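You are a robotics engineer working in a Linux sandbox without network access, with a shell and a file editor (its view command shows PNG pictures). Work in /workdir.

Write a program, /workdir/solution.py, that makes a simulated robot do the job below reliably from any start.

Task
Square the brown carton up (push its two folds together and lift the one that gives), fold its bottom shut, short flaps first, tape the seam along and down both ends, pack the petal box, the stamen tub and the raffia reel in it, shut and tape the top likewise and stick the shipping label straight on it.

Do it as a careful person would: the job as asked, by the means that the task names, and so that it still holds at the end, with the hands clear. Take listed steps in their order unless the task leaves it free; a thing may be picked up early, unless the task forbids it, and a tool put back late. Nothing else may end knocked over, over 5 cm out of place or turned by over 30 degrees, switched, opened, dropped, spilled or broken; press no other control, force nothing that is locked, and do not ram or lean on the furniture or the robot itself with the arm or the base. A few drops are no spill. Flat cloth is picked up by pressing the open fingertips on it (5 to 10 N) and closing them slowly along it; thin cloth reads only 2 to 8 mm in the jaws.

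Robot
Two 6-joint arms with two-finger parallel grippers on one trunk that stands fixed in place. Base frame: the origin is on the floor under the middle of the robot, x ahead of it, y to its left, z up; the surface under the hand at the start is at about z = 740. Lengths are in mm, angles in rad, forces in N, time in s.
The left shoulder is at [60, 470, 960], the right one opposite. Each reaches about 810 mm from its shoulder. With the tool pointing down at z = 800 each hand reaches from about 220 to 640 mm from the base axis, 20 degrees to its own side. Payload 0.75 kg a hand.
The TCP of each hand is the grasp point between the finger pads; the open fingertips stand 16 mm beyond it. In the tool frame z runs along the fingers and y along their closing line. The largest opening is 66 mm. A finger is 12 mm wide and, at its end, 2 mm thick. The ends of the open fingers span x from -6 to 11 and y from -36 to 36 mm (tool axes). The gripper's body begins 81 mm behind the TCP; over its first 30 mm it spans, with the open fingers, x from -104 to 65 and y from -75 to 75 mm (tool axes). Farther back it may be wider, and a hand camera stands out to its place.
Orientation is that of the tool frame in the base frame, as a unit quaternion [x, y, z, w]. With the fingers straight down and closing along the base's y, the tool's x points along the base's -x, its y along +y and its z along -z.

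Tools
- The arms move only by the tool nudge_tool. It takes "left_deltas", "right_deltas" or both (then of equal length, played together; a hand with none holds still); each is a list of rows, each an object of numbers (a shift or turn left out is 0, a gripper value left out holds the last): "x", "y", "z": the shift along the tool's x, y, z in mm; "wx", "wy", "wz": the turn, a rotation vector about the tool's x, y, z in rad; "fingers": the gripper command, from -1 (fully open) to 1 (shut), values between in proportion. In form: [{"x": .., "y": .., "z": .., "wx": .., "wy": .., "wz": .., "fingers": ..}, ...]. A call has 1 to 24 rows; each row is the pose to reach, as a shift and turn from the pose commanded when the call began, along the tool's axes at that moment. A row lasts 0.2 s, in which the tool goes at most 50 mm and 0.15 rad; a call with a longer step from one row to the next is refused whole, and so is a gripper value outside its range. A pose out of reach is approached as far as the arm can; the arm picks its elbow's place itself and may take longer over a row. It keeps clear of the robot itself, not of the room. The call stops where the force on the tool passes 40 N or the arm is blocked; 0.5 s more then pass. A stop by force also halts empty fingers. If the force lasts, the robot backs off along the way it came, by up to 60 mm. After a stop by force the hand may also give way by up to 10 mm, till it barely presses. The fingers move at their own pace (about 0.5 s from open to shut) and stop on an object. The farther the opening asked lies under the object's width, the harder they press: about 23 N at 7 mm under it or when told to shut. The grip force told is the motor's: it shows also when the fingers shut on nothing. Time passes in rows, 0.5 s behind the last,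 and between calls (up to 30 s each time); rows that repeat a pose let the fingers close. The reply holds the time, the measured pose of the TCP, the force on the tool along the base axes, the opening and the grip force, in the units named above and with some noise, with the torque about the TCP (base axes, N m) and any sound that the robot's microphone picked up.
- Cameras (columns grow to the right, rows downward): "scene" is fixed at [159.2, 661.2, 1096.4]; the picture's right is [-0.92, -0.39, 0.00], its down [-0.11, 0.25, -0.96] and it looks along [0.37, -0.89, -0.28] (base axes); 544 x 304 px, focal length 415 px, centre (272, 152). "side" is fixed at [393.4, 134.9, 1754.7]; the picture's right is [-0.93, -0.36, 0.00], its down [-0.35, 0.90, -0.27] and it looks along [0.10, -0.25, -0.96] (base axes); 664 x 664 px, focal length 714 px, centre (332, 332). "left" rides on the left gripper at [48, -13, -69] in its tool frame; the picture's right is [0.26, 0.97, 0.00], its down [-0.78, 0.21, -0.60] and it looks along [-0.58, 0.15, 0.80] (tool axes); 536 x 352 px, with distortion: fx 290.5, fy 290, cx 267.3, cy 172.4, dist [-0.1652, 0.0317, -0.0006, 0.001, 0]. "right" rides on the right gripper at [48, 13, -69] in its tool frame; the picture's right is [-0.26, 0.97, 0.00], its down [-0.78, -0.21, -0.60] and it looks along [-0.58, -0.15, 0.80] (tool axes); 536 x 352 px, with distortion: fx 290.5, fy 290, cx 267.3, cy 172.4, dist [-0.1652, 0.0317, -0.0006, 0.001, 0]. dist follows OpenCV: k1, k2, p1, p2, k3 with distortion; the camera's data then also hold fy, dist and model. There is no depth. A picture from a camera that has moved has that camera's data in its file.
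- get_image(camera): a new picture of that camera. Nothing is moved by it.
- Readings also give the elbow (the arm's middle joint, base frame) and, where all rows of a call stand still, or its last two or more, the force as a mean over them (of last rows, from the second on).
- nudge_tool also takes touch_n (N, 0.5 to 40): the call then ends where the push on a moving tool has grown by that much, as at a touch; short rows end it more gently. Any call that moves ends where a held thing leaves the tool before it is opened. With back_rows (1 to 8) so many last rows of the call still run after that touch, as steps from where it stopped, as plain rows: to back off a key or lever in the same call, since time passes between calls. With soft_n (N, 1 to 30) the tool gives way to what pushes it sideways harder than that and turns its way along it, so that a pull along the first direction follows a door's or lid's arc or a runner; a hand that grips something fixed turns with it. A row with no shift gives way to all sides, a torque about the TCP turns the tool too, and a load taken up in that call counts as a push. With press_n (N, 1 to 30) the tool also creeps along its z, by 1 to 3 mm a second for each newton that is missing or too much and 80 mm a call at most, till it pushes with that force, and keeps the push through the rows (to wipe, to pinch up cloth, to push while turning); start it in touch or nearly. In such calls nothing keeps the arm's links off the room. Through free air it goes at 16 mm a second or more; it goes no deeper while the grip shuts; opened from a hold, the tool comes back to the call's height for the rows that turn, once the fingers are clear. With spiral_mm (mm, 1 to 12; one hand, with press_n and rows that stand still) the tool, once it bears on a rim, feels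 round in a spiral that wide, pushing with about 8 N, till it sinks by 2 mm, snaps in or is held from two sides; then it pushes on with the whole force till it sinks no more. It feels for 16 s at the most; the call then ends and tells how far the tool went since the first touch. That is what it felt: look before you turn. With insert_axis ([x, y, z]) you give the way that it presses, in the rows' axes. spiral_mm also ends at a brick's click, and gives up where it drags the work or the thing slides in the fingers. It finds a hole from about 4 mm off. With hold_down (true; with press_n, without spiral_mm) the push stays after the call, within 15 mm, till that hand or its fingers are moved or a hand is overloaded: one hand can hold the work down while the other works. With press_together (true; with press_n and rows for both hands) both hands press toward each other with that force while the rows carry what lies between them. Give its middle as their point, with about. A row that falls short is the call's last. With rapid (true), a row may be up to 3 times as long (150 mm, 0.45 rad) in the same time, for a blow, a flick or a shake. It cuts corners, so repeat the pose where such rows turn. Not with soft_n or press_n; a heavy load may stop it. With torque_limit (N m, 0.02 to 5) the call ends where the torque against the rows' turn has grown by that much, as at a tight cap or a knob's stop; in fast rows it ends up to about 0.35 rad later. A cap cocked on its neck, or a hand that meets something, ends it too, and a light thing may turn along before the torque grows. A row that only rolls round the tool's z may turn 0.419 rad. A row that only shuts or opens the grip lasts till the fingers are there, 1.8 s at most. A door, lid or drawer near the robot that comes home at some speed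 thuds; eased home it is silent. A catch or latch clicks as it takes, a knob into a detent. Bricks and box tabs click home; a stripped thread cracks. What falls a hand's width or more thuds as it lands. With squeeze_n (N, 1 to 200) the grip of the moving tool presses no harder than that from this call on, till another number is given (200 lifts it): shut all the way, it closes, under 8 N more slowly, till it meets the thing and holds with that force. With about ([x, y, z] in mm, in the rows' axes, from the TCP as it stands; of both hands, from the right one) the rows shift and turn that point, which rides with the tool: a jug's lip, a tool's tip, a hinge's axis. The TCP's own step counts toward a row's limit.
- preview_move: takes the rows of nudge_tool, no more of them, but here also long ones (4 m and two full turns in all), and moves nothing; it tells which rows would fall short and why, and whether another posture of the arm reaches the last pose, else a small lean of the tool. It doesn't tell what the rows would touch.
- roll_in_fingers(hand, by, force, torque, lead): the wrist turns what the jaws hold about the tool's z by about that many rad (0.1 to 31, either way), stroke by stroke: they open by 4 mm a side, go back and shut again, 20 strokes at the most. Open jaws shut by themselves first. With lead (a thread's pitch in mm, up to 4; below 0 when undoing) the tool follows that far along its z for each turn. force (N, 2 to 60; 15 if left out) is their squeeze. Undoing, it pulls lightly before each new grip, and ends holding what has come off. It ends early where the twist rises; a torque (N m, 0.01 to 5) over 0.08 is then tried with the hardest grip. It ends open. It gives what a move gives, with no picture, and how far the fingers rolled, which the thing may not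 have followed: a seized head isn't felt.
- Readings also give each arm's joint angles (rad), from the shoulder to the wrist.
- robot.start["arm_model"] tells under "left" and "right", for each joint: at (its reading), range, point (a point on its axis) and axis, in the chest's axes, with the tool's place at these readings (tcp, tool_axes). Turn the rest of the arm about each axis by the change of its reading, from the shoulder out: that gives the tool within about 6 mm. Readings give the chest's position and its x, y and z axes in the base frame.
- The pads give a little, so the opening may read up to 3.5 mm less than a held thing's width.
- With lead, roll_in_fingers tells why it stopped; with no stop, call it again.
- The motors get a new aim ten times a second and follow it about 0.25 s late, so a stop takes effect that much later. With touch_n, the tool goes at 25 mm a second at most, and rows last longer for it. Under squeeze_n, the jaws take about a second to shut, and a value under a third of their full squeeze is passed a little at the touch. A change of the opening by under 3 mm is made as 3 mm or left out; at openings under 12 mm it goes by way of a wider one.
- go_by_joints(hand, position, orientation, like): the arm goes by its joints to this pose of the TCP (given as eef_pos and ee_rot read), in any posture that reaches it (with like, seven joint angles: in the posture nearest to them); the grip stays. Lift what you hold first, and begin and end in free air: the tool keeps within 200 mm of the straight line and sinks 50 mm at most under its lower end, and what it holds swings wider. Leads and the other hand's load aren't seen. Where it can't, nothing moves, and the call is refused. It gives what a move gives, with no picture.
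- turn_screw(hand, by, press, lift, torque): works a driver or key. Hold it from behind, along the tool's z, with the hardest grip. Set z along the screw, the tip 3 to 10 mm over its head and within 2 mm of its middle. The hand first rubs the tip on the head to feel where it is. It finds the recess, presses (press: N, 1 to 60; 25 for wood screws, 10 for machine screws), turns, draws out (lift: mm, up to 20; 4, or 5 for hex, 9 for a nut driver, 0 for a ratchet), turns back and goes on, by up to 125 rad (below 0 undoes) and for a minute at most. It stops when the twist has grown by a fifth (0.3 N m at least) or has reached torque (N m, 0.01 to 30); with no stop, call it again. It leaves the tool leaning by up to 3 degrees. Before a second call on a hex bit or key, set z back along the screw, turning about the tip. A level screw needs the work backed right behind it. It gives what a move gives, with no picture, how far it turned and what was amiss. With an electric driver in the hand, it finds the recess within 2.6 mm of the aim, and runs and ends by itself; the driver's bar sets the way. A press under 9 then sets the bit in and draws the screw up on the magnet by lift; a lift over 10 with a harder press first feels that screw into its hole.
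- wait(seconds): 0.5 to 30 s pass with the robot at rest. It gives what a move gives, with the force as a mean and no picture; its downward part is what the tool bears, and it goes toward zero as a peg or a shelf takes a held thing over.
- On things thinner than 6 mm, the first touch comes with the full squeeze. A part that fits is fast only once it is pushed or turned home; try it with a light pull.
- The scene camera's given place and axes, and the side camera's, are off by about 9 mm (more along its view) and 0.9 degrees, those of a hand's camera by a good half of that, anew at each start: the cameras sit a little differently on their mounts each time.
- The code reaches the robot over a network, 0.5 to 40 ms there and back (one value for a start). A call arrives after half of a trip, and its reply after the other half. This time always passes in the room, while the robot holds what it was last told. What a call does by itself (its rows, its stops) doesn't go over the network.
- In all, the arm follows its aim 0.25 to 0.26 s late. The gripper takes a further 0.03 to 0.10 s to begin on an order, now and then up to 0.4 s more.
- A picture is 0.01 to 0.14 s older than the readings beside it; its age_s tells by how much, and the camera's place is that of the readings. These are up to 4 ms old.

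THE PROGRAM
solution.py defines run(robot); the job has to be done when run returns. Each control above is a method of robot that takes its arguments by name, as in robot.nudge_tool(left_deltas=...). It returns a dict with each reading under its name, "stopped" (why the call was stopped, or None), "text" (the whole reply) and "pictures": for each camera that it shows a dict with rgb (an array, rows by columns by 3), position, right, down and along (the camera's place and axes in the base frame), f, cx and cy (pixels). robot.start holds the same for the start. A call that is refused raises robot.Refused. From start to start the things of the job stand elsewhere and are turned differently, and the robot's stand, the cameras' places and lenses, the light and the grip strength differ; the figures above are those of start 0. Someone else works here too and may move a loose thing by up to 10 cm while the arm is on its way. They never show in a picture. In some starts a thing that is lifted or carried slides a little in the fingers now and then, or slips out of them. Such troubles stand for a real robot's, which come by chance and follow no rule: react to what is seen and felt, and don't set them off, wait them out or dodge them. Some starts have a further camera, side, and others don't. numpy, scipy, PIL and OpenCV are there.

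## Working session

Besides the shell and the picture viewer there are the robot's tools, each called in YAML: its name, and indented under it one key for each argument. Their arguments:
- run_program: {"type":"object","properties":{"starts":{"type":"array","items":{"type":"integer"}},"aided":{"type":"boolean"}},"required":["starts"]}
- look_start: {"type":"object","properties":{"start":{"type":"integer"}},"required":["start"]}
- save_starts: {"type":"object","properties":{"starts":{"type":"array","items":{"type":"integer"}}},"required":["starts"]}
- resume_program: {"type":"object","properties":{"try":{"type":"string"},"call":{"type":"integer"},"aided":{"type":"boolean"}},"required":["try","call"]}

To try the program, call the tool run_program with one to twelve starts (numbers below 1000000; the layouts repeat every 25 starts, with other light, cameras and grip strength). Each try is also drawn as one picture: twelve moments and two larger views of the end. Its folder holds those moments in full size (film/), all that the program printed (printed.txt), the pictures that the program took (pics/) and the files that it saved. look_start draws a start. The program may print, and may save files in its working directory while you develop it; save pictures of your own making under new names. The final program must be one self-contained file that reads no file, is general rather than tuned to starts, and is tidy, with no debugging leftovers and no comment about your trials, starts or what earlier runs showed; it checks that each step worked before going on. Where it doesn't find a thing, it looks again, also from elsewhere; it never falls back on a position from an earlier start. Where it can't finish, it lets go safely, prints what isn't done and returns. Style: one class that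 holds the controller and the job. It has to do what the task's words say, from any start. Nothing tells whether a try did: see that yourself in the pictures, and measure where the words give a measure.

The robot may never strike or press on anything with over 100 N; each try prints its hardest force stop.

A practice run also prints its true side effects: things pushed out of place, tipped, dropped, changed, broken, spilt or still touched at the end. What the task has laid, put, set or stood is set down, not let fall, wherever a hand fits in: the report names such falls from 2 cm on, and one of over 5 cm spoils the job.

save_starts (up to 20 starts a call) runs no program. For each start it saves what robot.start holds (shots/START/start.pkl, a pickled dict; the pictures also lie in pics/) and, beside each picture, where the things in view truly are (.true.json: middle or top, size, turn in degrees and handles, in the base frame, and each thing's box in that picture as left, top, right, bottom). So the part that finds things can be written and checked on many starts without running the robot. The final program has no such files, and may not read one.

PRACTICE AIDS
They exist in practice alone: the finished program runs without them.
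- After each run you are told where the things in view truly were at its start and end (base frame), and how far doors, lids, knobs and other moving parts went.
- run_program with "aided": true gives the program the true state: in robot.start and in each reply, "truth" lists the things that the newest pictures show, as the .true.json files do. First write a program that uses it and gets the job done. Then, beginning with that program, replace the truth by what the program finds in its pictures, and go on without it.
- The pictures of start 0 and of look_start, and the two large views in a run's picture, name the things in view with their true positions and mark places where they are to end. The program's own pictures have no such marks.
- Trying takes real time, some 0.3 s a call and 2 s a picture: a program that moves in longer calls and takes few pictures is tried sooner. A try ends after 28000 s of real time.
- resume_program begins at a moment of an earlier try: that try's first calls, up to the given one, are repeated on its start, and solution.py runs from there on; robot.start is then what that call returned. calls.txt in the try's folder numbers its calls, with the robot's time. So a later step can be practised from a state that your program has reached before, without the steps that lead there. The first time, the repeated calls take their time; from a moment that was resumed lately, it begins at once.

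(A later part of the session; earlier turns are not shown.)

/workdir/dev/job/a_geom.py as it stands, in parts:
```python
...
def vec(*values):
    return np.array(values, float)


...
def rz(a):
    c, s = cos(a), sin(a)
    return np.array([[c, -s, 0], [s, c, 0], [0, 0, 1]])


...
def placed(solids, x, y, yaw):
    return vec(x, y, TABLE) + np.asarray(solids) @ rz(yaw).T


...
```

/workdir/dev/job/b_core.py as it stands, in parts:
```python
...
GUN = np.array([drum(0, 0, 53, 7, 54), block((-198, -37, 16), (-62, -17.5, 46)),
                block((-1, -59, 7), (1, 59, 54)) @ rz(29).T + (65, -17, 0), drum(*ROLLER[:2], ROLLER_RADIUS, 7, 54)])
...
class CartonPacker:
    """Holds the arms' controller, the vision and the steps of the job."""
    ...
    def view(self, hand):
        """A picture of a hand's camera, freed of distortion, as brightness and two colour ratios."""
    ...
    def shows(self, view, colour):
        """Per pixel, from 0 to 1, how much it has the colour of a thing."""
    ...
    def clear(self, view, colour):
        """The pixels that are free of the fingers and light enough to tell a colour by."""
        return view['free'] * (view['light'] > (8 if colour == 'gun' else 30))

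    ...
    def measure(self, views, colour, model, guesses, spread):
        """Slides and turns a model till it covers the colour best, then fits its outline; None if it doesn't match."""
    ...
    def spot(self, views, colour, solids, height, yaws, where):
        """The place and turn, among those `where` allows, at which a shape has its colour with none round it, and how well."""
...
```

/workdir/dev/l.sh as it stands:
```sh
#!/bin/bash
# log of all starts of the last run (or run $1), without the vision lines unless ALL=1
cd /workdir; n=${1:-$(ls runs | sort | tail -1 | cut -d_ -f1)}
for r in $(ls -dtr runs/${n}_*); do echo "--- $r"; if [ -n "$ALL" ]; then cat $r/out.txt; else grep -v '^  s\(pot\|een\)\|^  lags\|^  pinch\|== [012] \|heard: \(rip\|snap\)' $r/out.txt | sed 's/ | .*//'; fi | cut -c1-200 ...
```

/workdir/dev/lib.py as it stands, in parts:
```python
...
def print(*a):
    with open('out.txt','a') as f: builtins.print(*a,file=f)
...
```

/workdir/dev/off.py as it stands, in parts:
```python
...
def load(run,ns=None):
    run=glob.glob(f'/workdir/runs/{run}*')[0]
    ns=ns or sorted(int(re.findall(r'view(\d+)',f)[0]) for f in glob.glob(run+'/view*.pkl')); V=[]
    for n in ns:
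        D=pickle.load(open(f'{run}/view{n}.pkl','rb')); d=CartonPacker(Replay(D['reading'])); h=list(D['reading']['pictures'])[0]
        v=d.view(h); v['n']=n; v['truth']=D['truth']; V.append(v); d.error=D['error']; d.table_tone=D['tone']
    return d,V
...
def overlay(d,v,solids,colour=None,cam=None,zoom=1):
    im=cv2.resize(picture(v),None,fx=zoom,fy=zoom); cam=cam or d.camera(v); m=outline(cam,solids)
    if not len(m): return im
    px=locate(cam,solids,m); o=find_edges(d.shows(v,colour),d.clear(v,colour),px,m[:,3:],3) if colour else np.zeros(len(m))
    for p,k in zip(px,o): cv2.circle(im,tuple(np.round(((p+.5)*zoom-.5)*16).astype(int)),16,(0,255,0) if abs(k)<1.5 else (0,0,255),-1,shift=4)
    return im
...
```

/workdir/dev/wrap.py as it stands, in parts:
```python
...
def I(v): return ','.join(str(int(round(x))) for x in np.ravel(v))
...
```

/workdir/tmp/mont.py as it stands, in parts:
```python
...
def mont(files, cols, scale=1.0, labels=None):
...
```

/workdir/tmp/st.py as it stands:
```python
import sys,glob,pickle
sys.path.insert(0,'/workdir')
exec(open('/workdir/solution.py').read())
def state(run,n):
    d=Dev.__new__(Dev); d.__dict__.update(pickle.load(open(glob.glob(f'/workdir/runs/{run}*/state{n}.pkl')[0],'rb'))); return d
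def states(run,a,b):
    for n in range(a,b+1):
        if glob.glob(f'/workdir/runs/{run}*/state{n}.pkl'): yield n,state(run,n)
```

```bash
cd /workdir; ALL=1 bash dev/l.sh | awk '/start7/,/start6/' | sed -n '/== 6/,$p' | cut -c1-150; cat tmp/q1.py; python3 tmp/q1.py 121_start7 314 352 | cut -c1-170
```

```text
== 6 fold_shut [299] t=360 w 90 B 90 90 90 90 T 2 -0 ? -0 (445,-56,876 158 90) | reel 401,129,765 -29 | tub 453,169,769 -104 | box 320,163,760 -93 | l
  seen card [ 406.6 -131.   -22.5   90.2   90.    90.    90.    90. ] [0.3 0.3 0.2 0.3 0.5 0.5 0.5 0.5] 164 25
  spot tape gun [ 510. -540. -110.] 0.49
  seen gun [ 505.9 -539.2 -113.5] [0.6 0.4 2.8] 62 128
  spot tape gun [ 506. -544.  -10.] 0.52
  seen gun [ 505.8 -539.7   -7.8] [0.5 0.4 0.2] 127 88
  spot tape gun [ 506. -548.  -10.] 0.5
  seen gun [ 506.5 -539.    -7.9] [0.4 0.3 0.2] 129 77
  seen gun [ 8.8 -2.   5.8  1.3] [0.2 1.1 0.6 0.2] 53 34
  seen gun [ 8.5 -0.6  6.1  1.3] [0.3 0.6 0.5 0.2] 62 38
  seen gun [ 8.  -3.2  6.1  1.3] [0.3 0.7 0.5 0.2] 72 34
  seen gun [ 7.9 -5.1  6.7  1. ] [0.4 1.2 0.7 0.3] 57 35
  TEXT 362 ['heard: rip']
  TEXT 363 ['heard: rip']
  TEXT 364 ['heard: rip']
  TEXT 365 ['heard: snap']
RUNS 0 3
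 stroke 67 95
  TEXT 376 ['stopped in row 4 (left hand): the force on the tool passed its limit at 41 N (the readings are from after the stop); the commanded pose i
[376] l p=447,-24,946 e=0,0,0 F=-1,2,5 r p=361,-242,913 e=0,0,0 F=0,1,1 
== 7 tape [376] t=455 w 90 B 90 51 90 90 T ? 2 0 ? (498,-35,876 143 90) | reel 401,129,765 -29 | tub 453,169,769 -104 | box 320,163,760 -93 | label 56
TRACE RuntimeError('an arm was stopped on its way') 
   place_box: self.shove(stroke) 
   shove: self.settle(3, **way[2]) 
   settle: self.move(**goals, step=10) 
   check_stop: raise RuntimeError('an arm was stopped on its way')
--- runs/121_start6
exec(open('/workdir/tmp/st.py').read())
for n,d in states(sys.argv[1],int(sys.argv[2]),int(sys.argv[3])):
    print(n,*[f'| {h[0]} p={I(d.pose(h)[0])} e={I(d.pose(h)[0]-d.aim[h][0])} F={I(d.force(h))} w={d.opening(h):.0f} q={np.round(d.joints[h],2).tolist()}' for h in (sys.argv[4:] or HANDS)])
314 | l p=337,-99,944 e=0,1,3 F=-1,1,17 w=56 q=[1.33, 0.68, 1.33, -1.33, 0.78, 1.73] | r p=381,-504,1092 e=1,0,0 F=8,0,2 w=66 q=[-0.11, -0.0, 1.49, -0.0, 1.86, -0.27]
316 | l p=337,-99,944 e=0,1,4 F=-1,2,18 w=56 q=[1.33, 0.68, 1.33, -1.33, 0.78, 1.73] | r p=381,-504,1092 e=0,0,-1 F=8,-1,1 w=66 q=[-0.11, -0.0, 1.49, -0.0, 1.86, -0.27]
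317 | l p=337,-99,944 e=0,1,4 F=-1,2,17 w=56 q=[1.33, 0.68, 1.33, -1.33, 0.78, 1.73] | r p=387,-629,1093 e=0,0,0 F=-7,3,-4 w=66 q=[-0.46, 0.15, 1.3, -0.0, 1.9, -0.27]
319 | l p=337,-99,944 e=0,1,4 F=-1,1,17 w=56 q=[1.33, 0.68, 1.33, -1.33, 0.78, 1.73] | r p=388,-630,1093 e=0,0,1 F=-5,4,-5 w=66 q=[-0.46, 0.15, 1.3, -0.0, 1.9, -0.27]
320 | l p=337,-99,944 e=0,1,4 F=0,2,16 w=56 q=[1.33, 0.68, 1.33, -1.33, 0.78, 1.73] | r p=491,-565,1094 e=-1,1,1 F=-12,3,-6 w=66 q=[-0.22, 0.48, 0.8, -0.0, 2.06, -0.27]
322 | l p=337,-99,944 e=0,1,4 F=0,2,16 w=56 q=[1.33, 0.68, 1.33, -1.33, 0.78, 1.73] | r p=491,-564,1094 e=0,2,2 F=-4,0,0 w=66 q=[-0.22, 0.48, 0.8, -0.0, 2.06, -0.27]
323 | l p=337,-99,944 e=0,1,4 F=-1,1,17 w=56 q=[1.33, 0.68, 1.33, -1.33, 0.78, 1.73] | r p=442,-552,1014 e=0,0,-1 F=8,-2,1 w=66 q=[-0.22, 0.19, 1.49, -0.0, 1.6, -0.27]
325 | l p=337,-99,944 e=0,1,4 F=-1,1,16 w=56 q=[1.33, 0.68, 1.33, -1.33, 0.78, 1.73] | r p=442,-552,1015 e=0,0,0 F=9,0,2 w=66 q=[-0.22, 0.19, 1.49, -0.0, 1.6, -0.27]
326 | l p=336,-100,944 e=-1,0,4 F=-1,1,17 w=56 q=[1.33, 0.68, 1.33, -1.33, 0.78, 1.73] | r p=482,-657,1010 e=-1,-1,3 F=-9,8,-2 w=66 q=[-0.65, 0.68, 0.91, 0.61, 2.01, 0.44
328 | l p=336,-100,944 e=-1,0,4 F=-1,1,18 w=56 q=[1.33, 0.68, 1.33, -1.33, 0.78, 1.73] | r p=483,-656,1010 e=-1,0,3 F=-9,7,-2 w=66 q=[-0.65, 0.68, 0.91, 0.61, 2.01, 0.44]
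329 | l p=336,-100,944 e=-1,0,4 F=0,0,17 w=56 q=[1.33, 0.68, 1.33, -1.33, 0.78, 1.73] | r p=411,-553,876 e=0,1,-1 F=7,-3,-2 w=66 q=[-0.25, 0.06, 2.18, 0.04, 0.68, -0.14]
330 | l p=336,-100,944 e=-1,0,4 F=0,0,17 w=56 q=[1.33, 0.68, 1.33, -1.33, 0.78, 1.73] | r p=411,-553,813 e=-1,1,1 F=1,0,2 w=66 q=[-0.25, 0.23, 2.24, 0.06, 0.45, -0.16]
331 | l p=336,-100,945 e=-1,0,4 F=0,1,16 w=56 q=[1.33, 0.68, 1.33, -1.33, 0.78, 1.73] | r p=412,-553,767 e=1,1,0 F=1,0,3 w=66 q=[-0.25, 0.36, 2.25, 0.09, 0.3, -0.19]
332 | l p=336,-100,945 e=-1,0,4 F=0,0,18 w=56 q=[1.33, 0.68, 1.33, -1.33, 0.78, 1.73] | r p=413,-553,766 e=1,0,-1 F=-2,2,5 w=22 q=[-0.25, 0.36, 2.25, 0.09, 0.3, -0.19]
334 | l p=336,-100,945 e=-1,0,4 F=-1,0,18 w=56 q=[1.33, 0.68, 1.33, -1.33, 0.78, 1.73] | r p=431,-317,1175 e=2,-2,-1 F=7,-1,-1 w=22 q=[-0.01, -0.28, 1.88, 1.11, 1.1, 1.54
335 | l p=336,-100,945 e=-1,0,5 F=0,0,18 w=56 q=[1.33, 0.68, 1.33, -1.33, 0.78, 1.73] | r p=376,-154,1160 e=1,-1,0 F=-5,-4,-6 w=22 q=[0.63, -0.29, 1.94, 0.83, 0.53, 1.98]
336 | l p=336,-100,945 e=-1,0,5 F=0,0,18 w=56 q=[1.33, 0.68, 1.33, -1.33, 0.78, 1.73] | r p=375,-152,1161 e=0,0,1 F=-3,-4,-6 w=22 q=[0.63, -0.29, 1.94, 0.83, 0.53, 1.98]
337 | l p=336,-100,945 e=-1,0,5 F=0,0,18 w=56 q=[1.33, 0.68, 1.33, -1.33, 0.78, 1.73] | r p=375,-152,1161 e=0,0,0 F=-3,-4,-6 w=22 q=[0.63, -0.29, 1.94, 0.84, 0.52, 1.98]
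338 | l p=336,-100,945 e=-1,0,5 F=0,1,18 w=56 q=[1.33, 0.68, 1.33, -1.33, 0.78, 1.73] | r p=378,-148,1149 e=-1,2,-1 F=0,-1,0 w=22 q=[0.63, -0.27, 1.95, 0.87, 0.51, 1.93]
339 | l p=336,-100,945 e=-1,0,5 F=-1,0,18 w=56 q=[1.33, 0.68, 1.33, -1.33, 0.78, 1.73] | r p=381,-150,1149 e=2,-1,-1 F=2,1,-1 w=22 q=[0.63, -0.27, 1.95, 0.87, 0.51, 1.93]
340 | l p=336,-100,945 e=-1,0,5 F=0,1,18 w=56 q=[1.33, 0.68, 1.33, -1.33, 0.78, 1.73] | r p=379,-150,1148 e=0,-1,-2 F=0,2,-5 w=22 q=[0.63, -0.27, 1.95, 0.87, 0.51, 1.93]
341 | l p=336,-100,945 e=-1,0,5 F=-1,0,18 w=56 q=[1.33, 0.68, 1.33, -1.33, 0.78, 1.73] | r p=379,-149,1149 e=0,0,-2 F=2,1,-7 w=22 q=[0.63, -0.27, 1.95, 0.87, 0.51, 1.93]
342 | l p=336,-100,944 e=-1,0,3 F=-1,0,18 w=56 q=[1.33, 0.68, 1.33, -1.33, 0.78, 1.73] | r p=376,-148,1142 e=-3,1,-1 F=3,2,2 w=22 q=[0.63, -0.26, 1.98, 0.91, 0.49, 1.89]
343 | l p=336,-100,944 e=-1,0,3 F=-1,0,18 w=56 q=[1.33, 0.68, 1.33, -1.33, 0.78, 1.73] | r p=376,-148,1142 e=-3,1,-1 F=3,2,2 w=22 q=[0.63, -0.26, 1.98, 0.91, 0.49, 1.89]
344 | l p=336,-100,944 e=-1,0,3 F=0,1,17 w=56 q=[1.33, 0.68, 1.33, -1.33, 0.78, 1.73] | r p=387,-152,1142 e=-1,0,0 F=-6,-2,-2 w=22 q=[0.6, -0.25, 1.96, 0.94, 0.51, 1.84]
345 | l p=336,-100,944 e=-1,0,3 F=0,1,17 w=56 q=[1.33, 0.68, 1.33, -1.33, 0.78, 1.73] | r p=397,-158,1142 e=-1,-1,0 F=-7,-3,-3 w=22 q=[0.57, -0.23, 1.94, 0.97, 0.54, 1.81
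346 | l p=336,-100,944 e=-1,0,3 F=-1,1,18 w=56 q=[1.33, 0.68, 1.33, -1.33, 0.78, 1.73] | r p=408,-161,1142 e=-1,-1,0 F=-5,-2,-3 w=22 q=[0.54, -0.2, 1.92, 0.99, 0.56, 1.78
347 | l p=336,-100,944 e=-1,0,3 F=0,0,17 w=56 q=[1.33, 0.68, 1.33, -1.33, 0.78, 1.73] | r p=418,-166,1142 e=-1,-1,0 F=-6,-2,-3 w=22 q=[0.51, -0.18, 1.9, 1.01, 0.58, 1.75]
348 | l p=336,-100,944 e=-1,0,3 F=0,0,17 w=56 q=[1.33, 0.68, 1.33, -1.33, 0.78, 1.73] | r p=418,-166,1142 e=-1,-1,0 F=-6,-2,-3 w=22 q=[0.51, -0.18, 1.9, 1.01, 0.58, 1.75]
349 | l p=336,-100,944 e=-1,0,3 F=0,1,18 w=56 q=[1.33, 0.68, 1.33, -1.33, 0.78, 1.73] | r p=431,-169,1142 e=-1,0,0 F=-6,-2,-2 w=22 q=[0.47, -0.15, 1.87, 1.03, 0.61, 1.72]
350 | l p=336,-100,944 e=-1,0,3 F=0,1,18 w=56 q=[1.33, 0.68, 1.33, -1.33, 0.78, 1.73] | r p=441,-174,1143 e=-1,0,1 F=-7,-2,-4 w=22 q=[0.45, -0.13, 1.84, 1.05, 0.64, 1.69]
351 | l p=336,-100,944 e=-1,0,3 F=0,0,18 w=56 q=[1.33, 0.68, 1.33, -1.33, 0.78, 1.73] | r p=451,-180,1143 e=-1,-1,0 F=-6,-2,-4 w=22 q=[0.42, -0.11, 1.82, 1.06, 0.66, 1.68
352 | l p=336,-100,944 e=-1,0,3 F=0,1,18 w=56 q=[1.33, 0.68, 1.33, -1.33, 0.78, 1.73] | r p=462,-182,1143 e=0,0,1 F=-7,-2,-5 w=22 q=[0.4, -0.08, 1.79, 1.06, 0.68, 1.66]
```

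```bash
cd /workdir; ALL=1 bash dev/l.sh | awk '/start6/,0' | sed -n '/== 6/,/== 7/p;/== 11/,/== 12/p' | grep -v 'spot\|seen card' | sed "s/ *TEXT \([0-9]*\) \['heard: \(.*\)'\]/\1:\2/; s/ | .*//" | cut -c1-70 | tr '\n' ' ' | sed 's/ seen/\nseen/g; s/RUNS/\nRUNS/g' ; echo; python3 tmp/q1.py 121_start6 392 415 right | cut -c1-60
```

```text
== 6 fold_shut [360] t=415 w 89 B 90 90 90 90 T 1 1 ? 0 (449,-58,876 1  
seen gun [ 520.6 -564.6  133.3] [0.5 0.3 0.7] 74 130  
seen gun [ 520.1 -564.8   -4.2] [0.5 0.4 0.2] 151 95  
seen gun [ 521.3 -564.7   -3.8] [0.4 0.3 0.2] 133 59  
seen gun [18.2 -9.2 -2.9  4.4] [0.3 1.2 0.7 0.3] 59 33 405:rip  
seen gun [17.7 -8.5 -3.   4.5] [0.4 0.7 0.5 0.2] 77 40 408:rip 409:rip  
seen gun [17.  -8.7 -2.1  4.9] [0.5 1.  0.5 0.2] 72 32 412:rip 414:rip 416:rip  
seen gun [14.9 -9.7 -2.   4.8] [0.9 2.3 0.7 0.3] 54 41 419:rip 422:snap 424:rip 425:rip 426:rip 427:snap 
RUNS 7 3  stroke 69 93  stroke 70 90  stroke 70 0  
seen gun [ 511.8 -572.4  132.3] [0.5 0.3 0.6] 70 144  
seen gun [ 510.7 -572.4   -5.1] [0.5 0.4 0.2] 152 89  
seen gun [ 512.  -572.6   -4.8] [0.4 0.3 0.2] 141 57  
seen gun [12.7 -6.7 -2.5  4.3] [0.2 0.7 0.8 0.3] 60 33 531:rip  
seen gun [12.1 -7.2 -1.   4.5] [0.4 0.7 0.5 0.2] 71 40 534:rip 535:rip  
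seen gun [11.5 -8.8 -1.4  4.8] [0.6 1.2 0.5 0.2] 69 36 538:rip 540:rip 542:rip  
seen gun [ 10.1 -12.1  -1.2   4.9] [0.8 2.  0.5 0.2] 55 40 545:rip 548:snap 552:rip 553:rip 559:snap 
RUNS 7 2 == 7 tape [571] t=668 w 89 B 90 90 90 90 T 2 ? ? 0 (393,-225,876 -19 9 == 11 fold_shut [951] t=1117 w 89 B 90 90 90 90 T 90 90 90 90 (385,-21  
seen gun [ 516.1 -569.9  130.2] [0.5 0.3 1. ] 71 122  
seen gun [ 515.3 -570.    -4.7] [0.5 0.4 0.2] 150 92  
seen gun [ 516.6 -569.9   -4.5] [0.4 0.3 0.2] 143 55  
seen gun [13.2 -1.9 -1.7  4.9] [0.3 1.6 0.7 0.3] 59 31 995:rip  
seen gun [12.2 -6.4 -0.8  5.3] [0.5 0.8 0.5 0.2] 70 41 998:rip 1000:rip  
seen gun [11.3 -9.1 -1.1  5.3] [0.6 1.2 0.5 0.3] 71 36 1002:rip 1004:rip 1006:rip  
seen gun [  9.7 -10.7  -2.    5.2] [1.  2.4 0.7 0.3] 57 39 1009:rip 1012:snap 1015:rip 1016:rip 1017:rip 
RUNS 7 3 1019:snap  stroke 67 95  stroke 68 92  stroke 57 13  
seen gun [ 516.4 -570.8  124.5] [0.5 0.3 1.1] 70 117  
seen gun [ 515.7 -570.9   -4.8] [0.5 0.4 0.2] 153 92  
seen gun [ 516.8 -570.5   -4.3] [0.4 0.3 0.2] 134 57  
seen gun [13.2 -7.   1.4  3.7] [0.3 0.7 0.6 0.3] 66 28 1123:rip  
seen gun [13.8 -8.7  0.   3.2] [0.5 0.8 0.5 0.2] 78 35 1125:rip 1127:rip  
seen gun [11.1 -8.   1.6  3.9] [0.8 1.6 0.6 0.3] 63 42 1130:rip 1131:rip 1133:rip 1135:rip  
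seen gun [10.1 -6.9  1.5  3.8] [0.9 2.3 0.8 0.4] 51 40 1140:snap 1142:rip 1143:rip 1144:rip 
RUNS 7 3 1146:snap == 12 tape [1157] t=1367 w 89 B ? 90 ? 90 T 90 90 90 90 (450,-56,792 - 
392 | r p=427,-586,810 e=-1,0,-2 F=1,0,2 w=66 q=[-0.35, 0.29
393 | r p=426,-585,810 e=-2,0,-2 F=1,0,-2 w=66 q=[-0.35, 0.2
394 | r p=428,-585,814 e=0,1,2 F=1,-2,-4 w=66 q=[-0.35, 0.29
395 | r p=428,-586,814 e=0,0,2 F=0,1,2 w=66 q=[-0.35, 0.29, 
396 | r p=429,-585,769 e=1,1,2 F=2,-1,3 w=66 q=[-0.35, 0.41,
397 | r p=427,-585,767 e=0,1,0 F=1,-1,7 w=22 q=[-0.35, 0.41,
399 | r p=433,-321,1176 e=-2,0,0 F=9,-1,0 w=22 q=[-0.05, -0.
400 | r p=377,-158,1158 e=-1,1,-2 F=-5,-5,-8 w=22 q=[0.57, -
401 | r p=378,-159,1160 e=1,-1,0 F=-6,-2,-9 w=22 q=[0.57, -0
402 | r p=378,-159,1160 e=0,0,0 F=-6,-2,-9 w=22 q=[0.57, -0.
403 | r p=381,-178,1159 e=2,-1,2 F=7,5,-2 w=22 q=[0.51, -0.3
404 | r p=378,-176,1156 e=-1,1,-1 F=7,2,0 w=22 q=[0.51, -0.3
405 | r p=378,-177,1146 e=-2,0,-3 F=5,3,4 w=22 q=[0.51, -0.3
406 | r p=378,-177,1146 e=-2,0,-3 F=5,3,4 w=22 q=[0.51, -0.3
407 | r p=387,-180,1147 e=-2,0,-2 F=-6,0,0 w=22 q=[0.48, -0.
408 | r p=397,-185,1147 e=-2,0,-2 F=-7,-2,0 w=22 q=[0.45, -0
409 | r p=408,-189,1147 e=-2,-1,-2 F=-5,0,-2 w=22 q=[0.42, -
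410 | r p=419,-192,1147 e=-1,0,-2 F=-6,-1,-2 w=22 q=[0.4, -0
411 | r p=419,-192,1147 e=-1,0,-2 F=-6,-1,-2 w=22 q=[0.4, -0
412 | r p=429,-196,1147 e=-2,1,-2 F=-7,0,-2 w=22 q=[0.37, -0
413 | r p=439,-201,1147 e=-1,0,-1 F=-7,-2,-2 w=22 q=[0.34, -
414 | r p=449,-206,1147 e=-2,0,-1 F=-7,0,-2 w=22 q=[0.32, -0
415 | r p=460,-209,1147 e=-1,-1,-1 F=-6,0,-1 w=22 q=[0.3, -0
```

```bash
cd /workdir; cat > tmp/o10.py <<'E'
exec(open('/workdir/dev/off.py').read())
ns=sorted(int(re.findall(r'view(\d+)',f)[0]) for f in glob.glob('/workdir/runs/121_start7/view*.pkl')); ns=[n for n in ns if 305<n<330]; print(ns)
d,V=load('121_start7',ns)
ims=[overlay(d,v,placed(GUN,506.5,-539,-7.9),'gun') for v in V]
ms=[cv2.cvtColor((255*d.shows(v,'gun')*d.clear(v,'gun')).astype(np.uint8),cv2.COLOR_GRAY2BGR) for v in V]
cv2.imwrite('/workdir/tmp/a.png',mont(ims[:3]+ms[:3]+ims[-3:]+ms[-3:],3,0.7,[str(n) for n in ns[:3]*2+ns[-3:]*2]))
E
python3 tmp/o10.py
```

```text
[307, 310, 313, 316, 319, 322, 325, 328]
```

View /workdir/tmp/a.png

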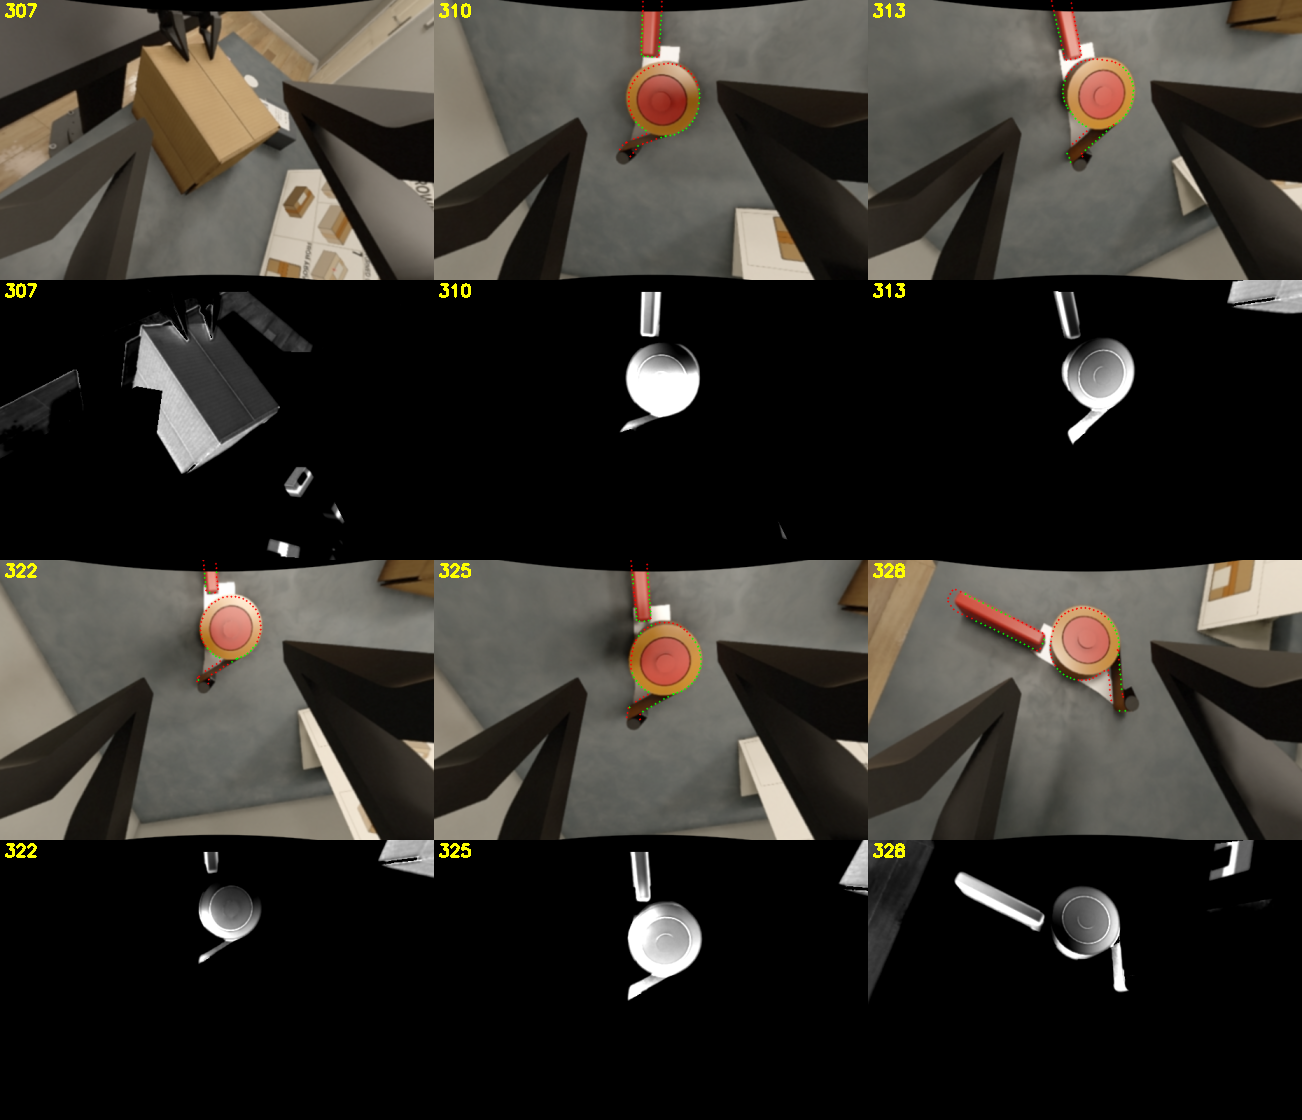

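```bash
cd /workdir; cat > tmp/o10.py <<'E'
exec(open('/workdir/dev/off.py').read())
old=CartonPacker.shows
def variant(k):
    def shows(s,view,colour):
        if colour!='gun' or k==0: return old(s,view,colour)
        red, blue = np.moveaxis(view['tone'] - s.table_tone[view['hand']], -1, 0)
        if k==1: return np.clip((red-blue)/0.8,0,1).astype(np.float32)
        if k==2: return np.clip(np.maximum(red-blue-0.35,(red+0.6*blue-0.05)/0.4),0,1).astype(np.float32)
    return shows
log=lambda *a:None
for run,lo,hi in [(r,55,68) for r in('117_start2','117_start3','117_start4','118_start6','118_start7','118_start8','116_start1')]+[('121_start7',308,314),('121_start7',323,329),('121_start6',369,375),('121_start6',960,966)]:
    ns=sorted(int(re.findall(r'view(\d+)',f)[0]) for f in glob.glob(f'/workdir/runs/{run}/view*.pkl')); d,V=load(run,[n for n in ns if lo<n<hi]); V=[v for v in V if v['hand']=='right']
    t=V[-1]['truth']['red tape gun']; true=vec(*(vec(*t['centre'][:2])+rz(t['yaw'])[:2,:2]@(44,14.7)),t['yaw']); d.edge=250
    o=f'{run} {len(V)} {I(true)}'
    for k in range(3):
        CartonPacker.shows=variant(k)
        at,score=d.spot(V,'gun',GUN,54,range(-180,180,10),lambda x,y:np.hypot(x-true[0],y-true[1])<330)
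        rec=[]; log=lambda *a:rec.append(a)
        d.measure(V,'gun',lambda at:placed(GUN,*at),at,(6,6,5)); a=rec[-1]
        o+=f' | {score:.2f} {np.round(a[2]-true,1)} {a[4]}/{a[5]}'
    print(o)
E
python3 tmp/o10.py
```

```text
117_start2 3 504,-604,0 | 0.68 [-11.7 -11.2  -1. ] 174/56 | 0.73 [-11.4  -9.6   0.3] 179/56 | 0.74 [-11.1 -11.4  -0.3] 151/85
117_start3 3 604,-555,0 | 0.58 [-16.2  -7.   -0.6] 174/81 | 0.72 [-13.9  -6.4  -0.2] 199/56 | 0.72 [-15.6  -7.5  -0.2] 165/90
117_start4 3 516,-576,-23 | 0.45 [-17.4  -3.7  -0.6] 140/74 | 0.58 [-15.6  -5.1  -0.2] 170/40 | 0.60 [-17.5  -3.8   0.1] 133/82
118_start6 3 535,-561,-4 | 0.42 [-14.6  -3.3  -0.1] 152/94 | 0.57 [-12.8  -3.2   0.6] 194/48 | 0.60 [-13.8  -3.5   0.6] 143/104
118_start7 3 514,-539,-7 | 0.51 [-8.9  0.2 -0.7] 131/84 | 0.62 [-6.4 -1.2 -0.5] 156/55 | 0.69 [-8.5  0.  -0.1] 149/66
118_start8 3 498,-612,-23 | 0.67 [-11.8  -3.9  -0.2] 189/34 | 0.66 [-10.   -4.7   0.1] 178/44 | 0.71 [-11.7  -4.1   0.4] 170/53Traceback (most recent call last):
  File "/workdir/tmp/o10.py", line 13, in <module>
    t=V[-1]['truth']['red tape gun']; true=vec(*(vec(*t['centre'][:2])+rz(t['yaw'])[:2,:2]@(44,14.7)),t['yaw']); d.edge=250
      ~^^^^
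IndexError: list index out of range
```

```bash
cd /workdir; ls runs/121_start6/pics | tail -12 | tr '\n' ' '; cat > tmp/o11.py <<'E'
exec(open('/workdir/dev/off.py').read())
ns=sorted(int(re.findall(r'view(\d+)',f)[0]) for f in glob.glob('/workdir/runs/121_start6/view*.pkl')); ns=[n for n in ns if 560<n<590 or 1150<n<1160 or 1080<n<1095]; print(ns)
ims=[pickle.load(open(f'/workdir/runs/121_start6/view{n}.pkl','rb'))['reading']['pictures'] for n in ns]
ims=[list(p.values())[0]['rgb'][:260,110:430,::-1].copy() for p in ims]
cv2.imwrite('/workdir/tmp/a.png',mont(ims,3,1.5,[str(n) for n in ns]))
E
python3 tmp/o11.py
```

```text
926_right.json 926_right.png 934_left.json 934_left.png 937_left.json 937_left.png 938_side.json 938_side.png 955_left.json 955_left.png 958_left.json 958_left.png [568, 571, 587, 1088, 1091, 1094, 1154, 1157]
```

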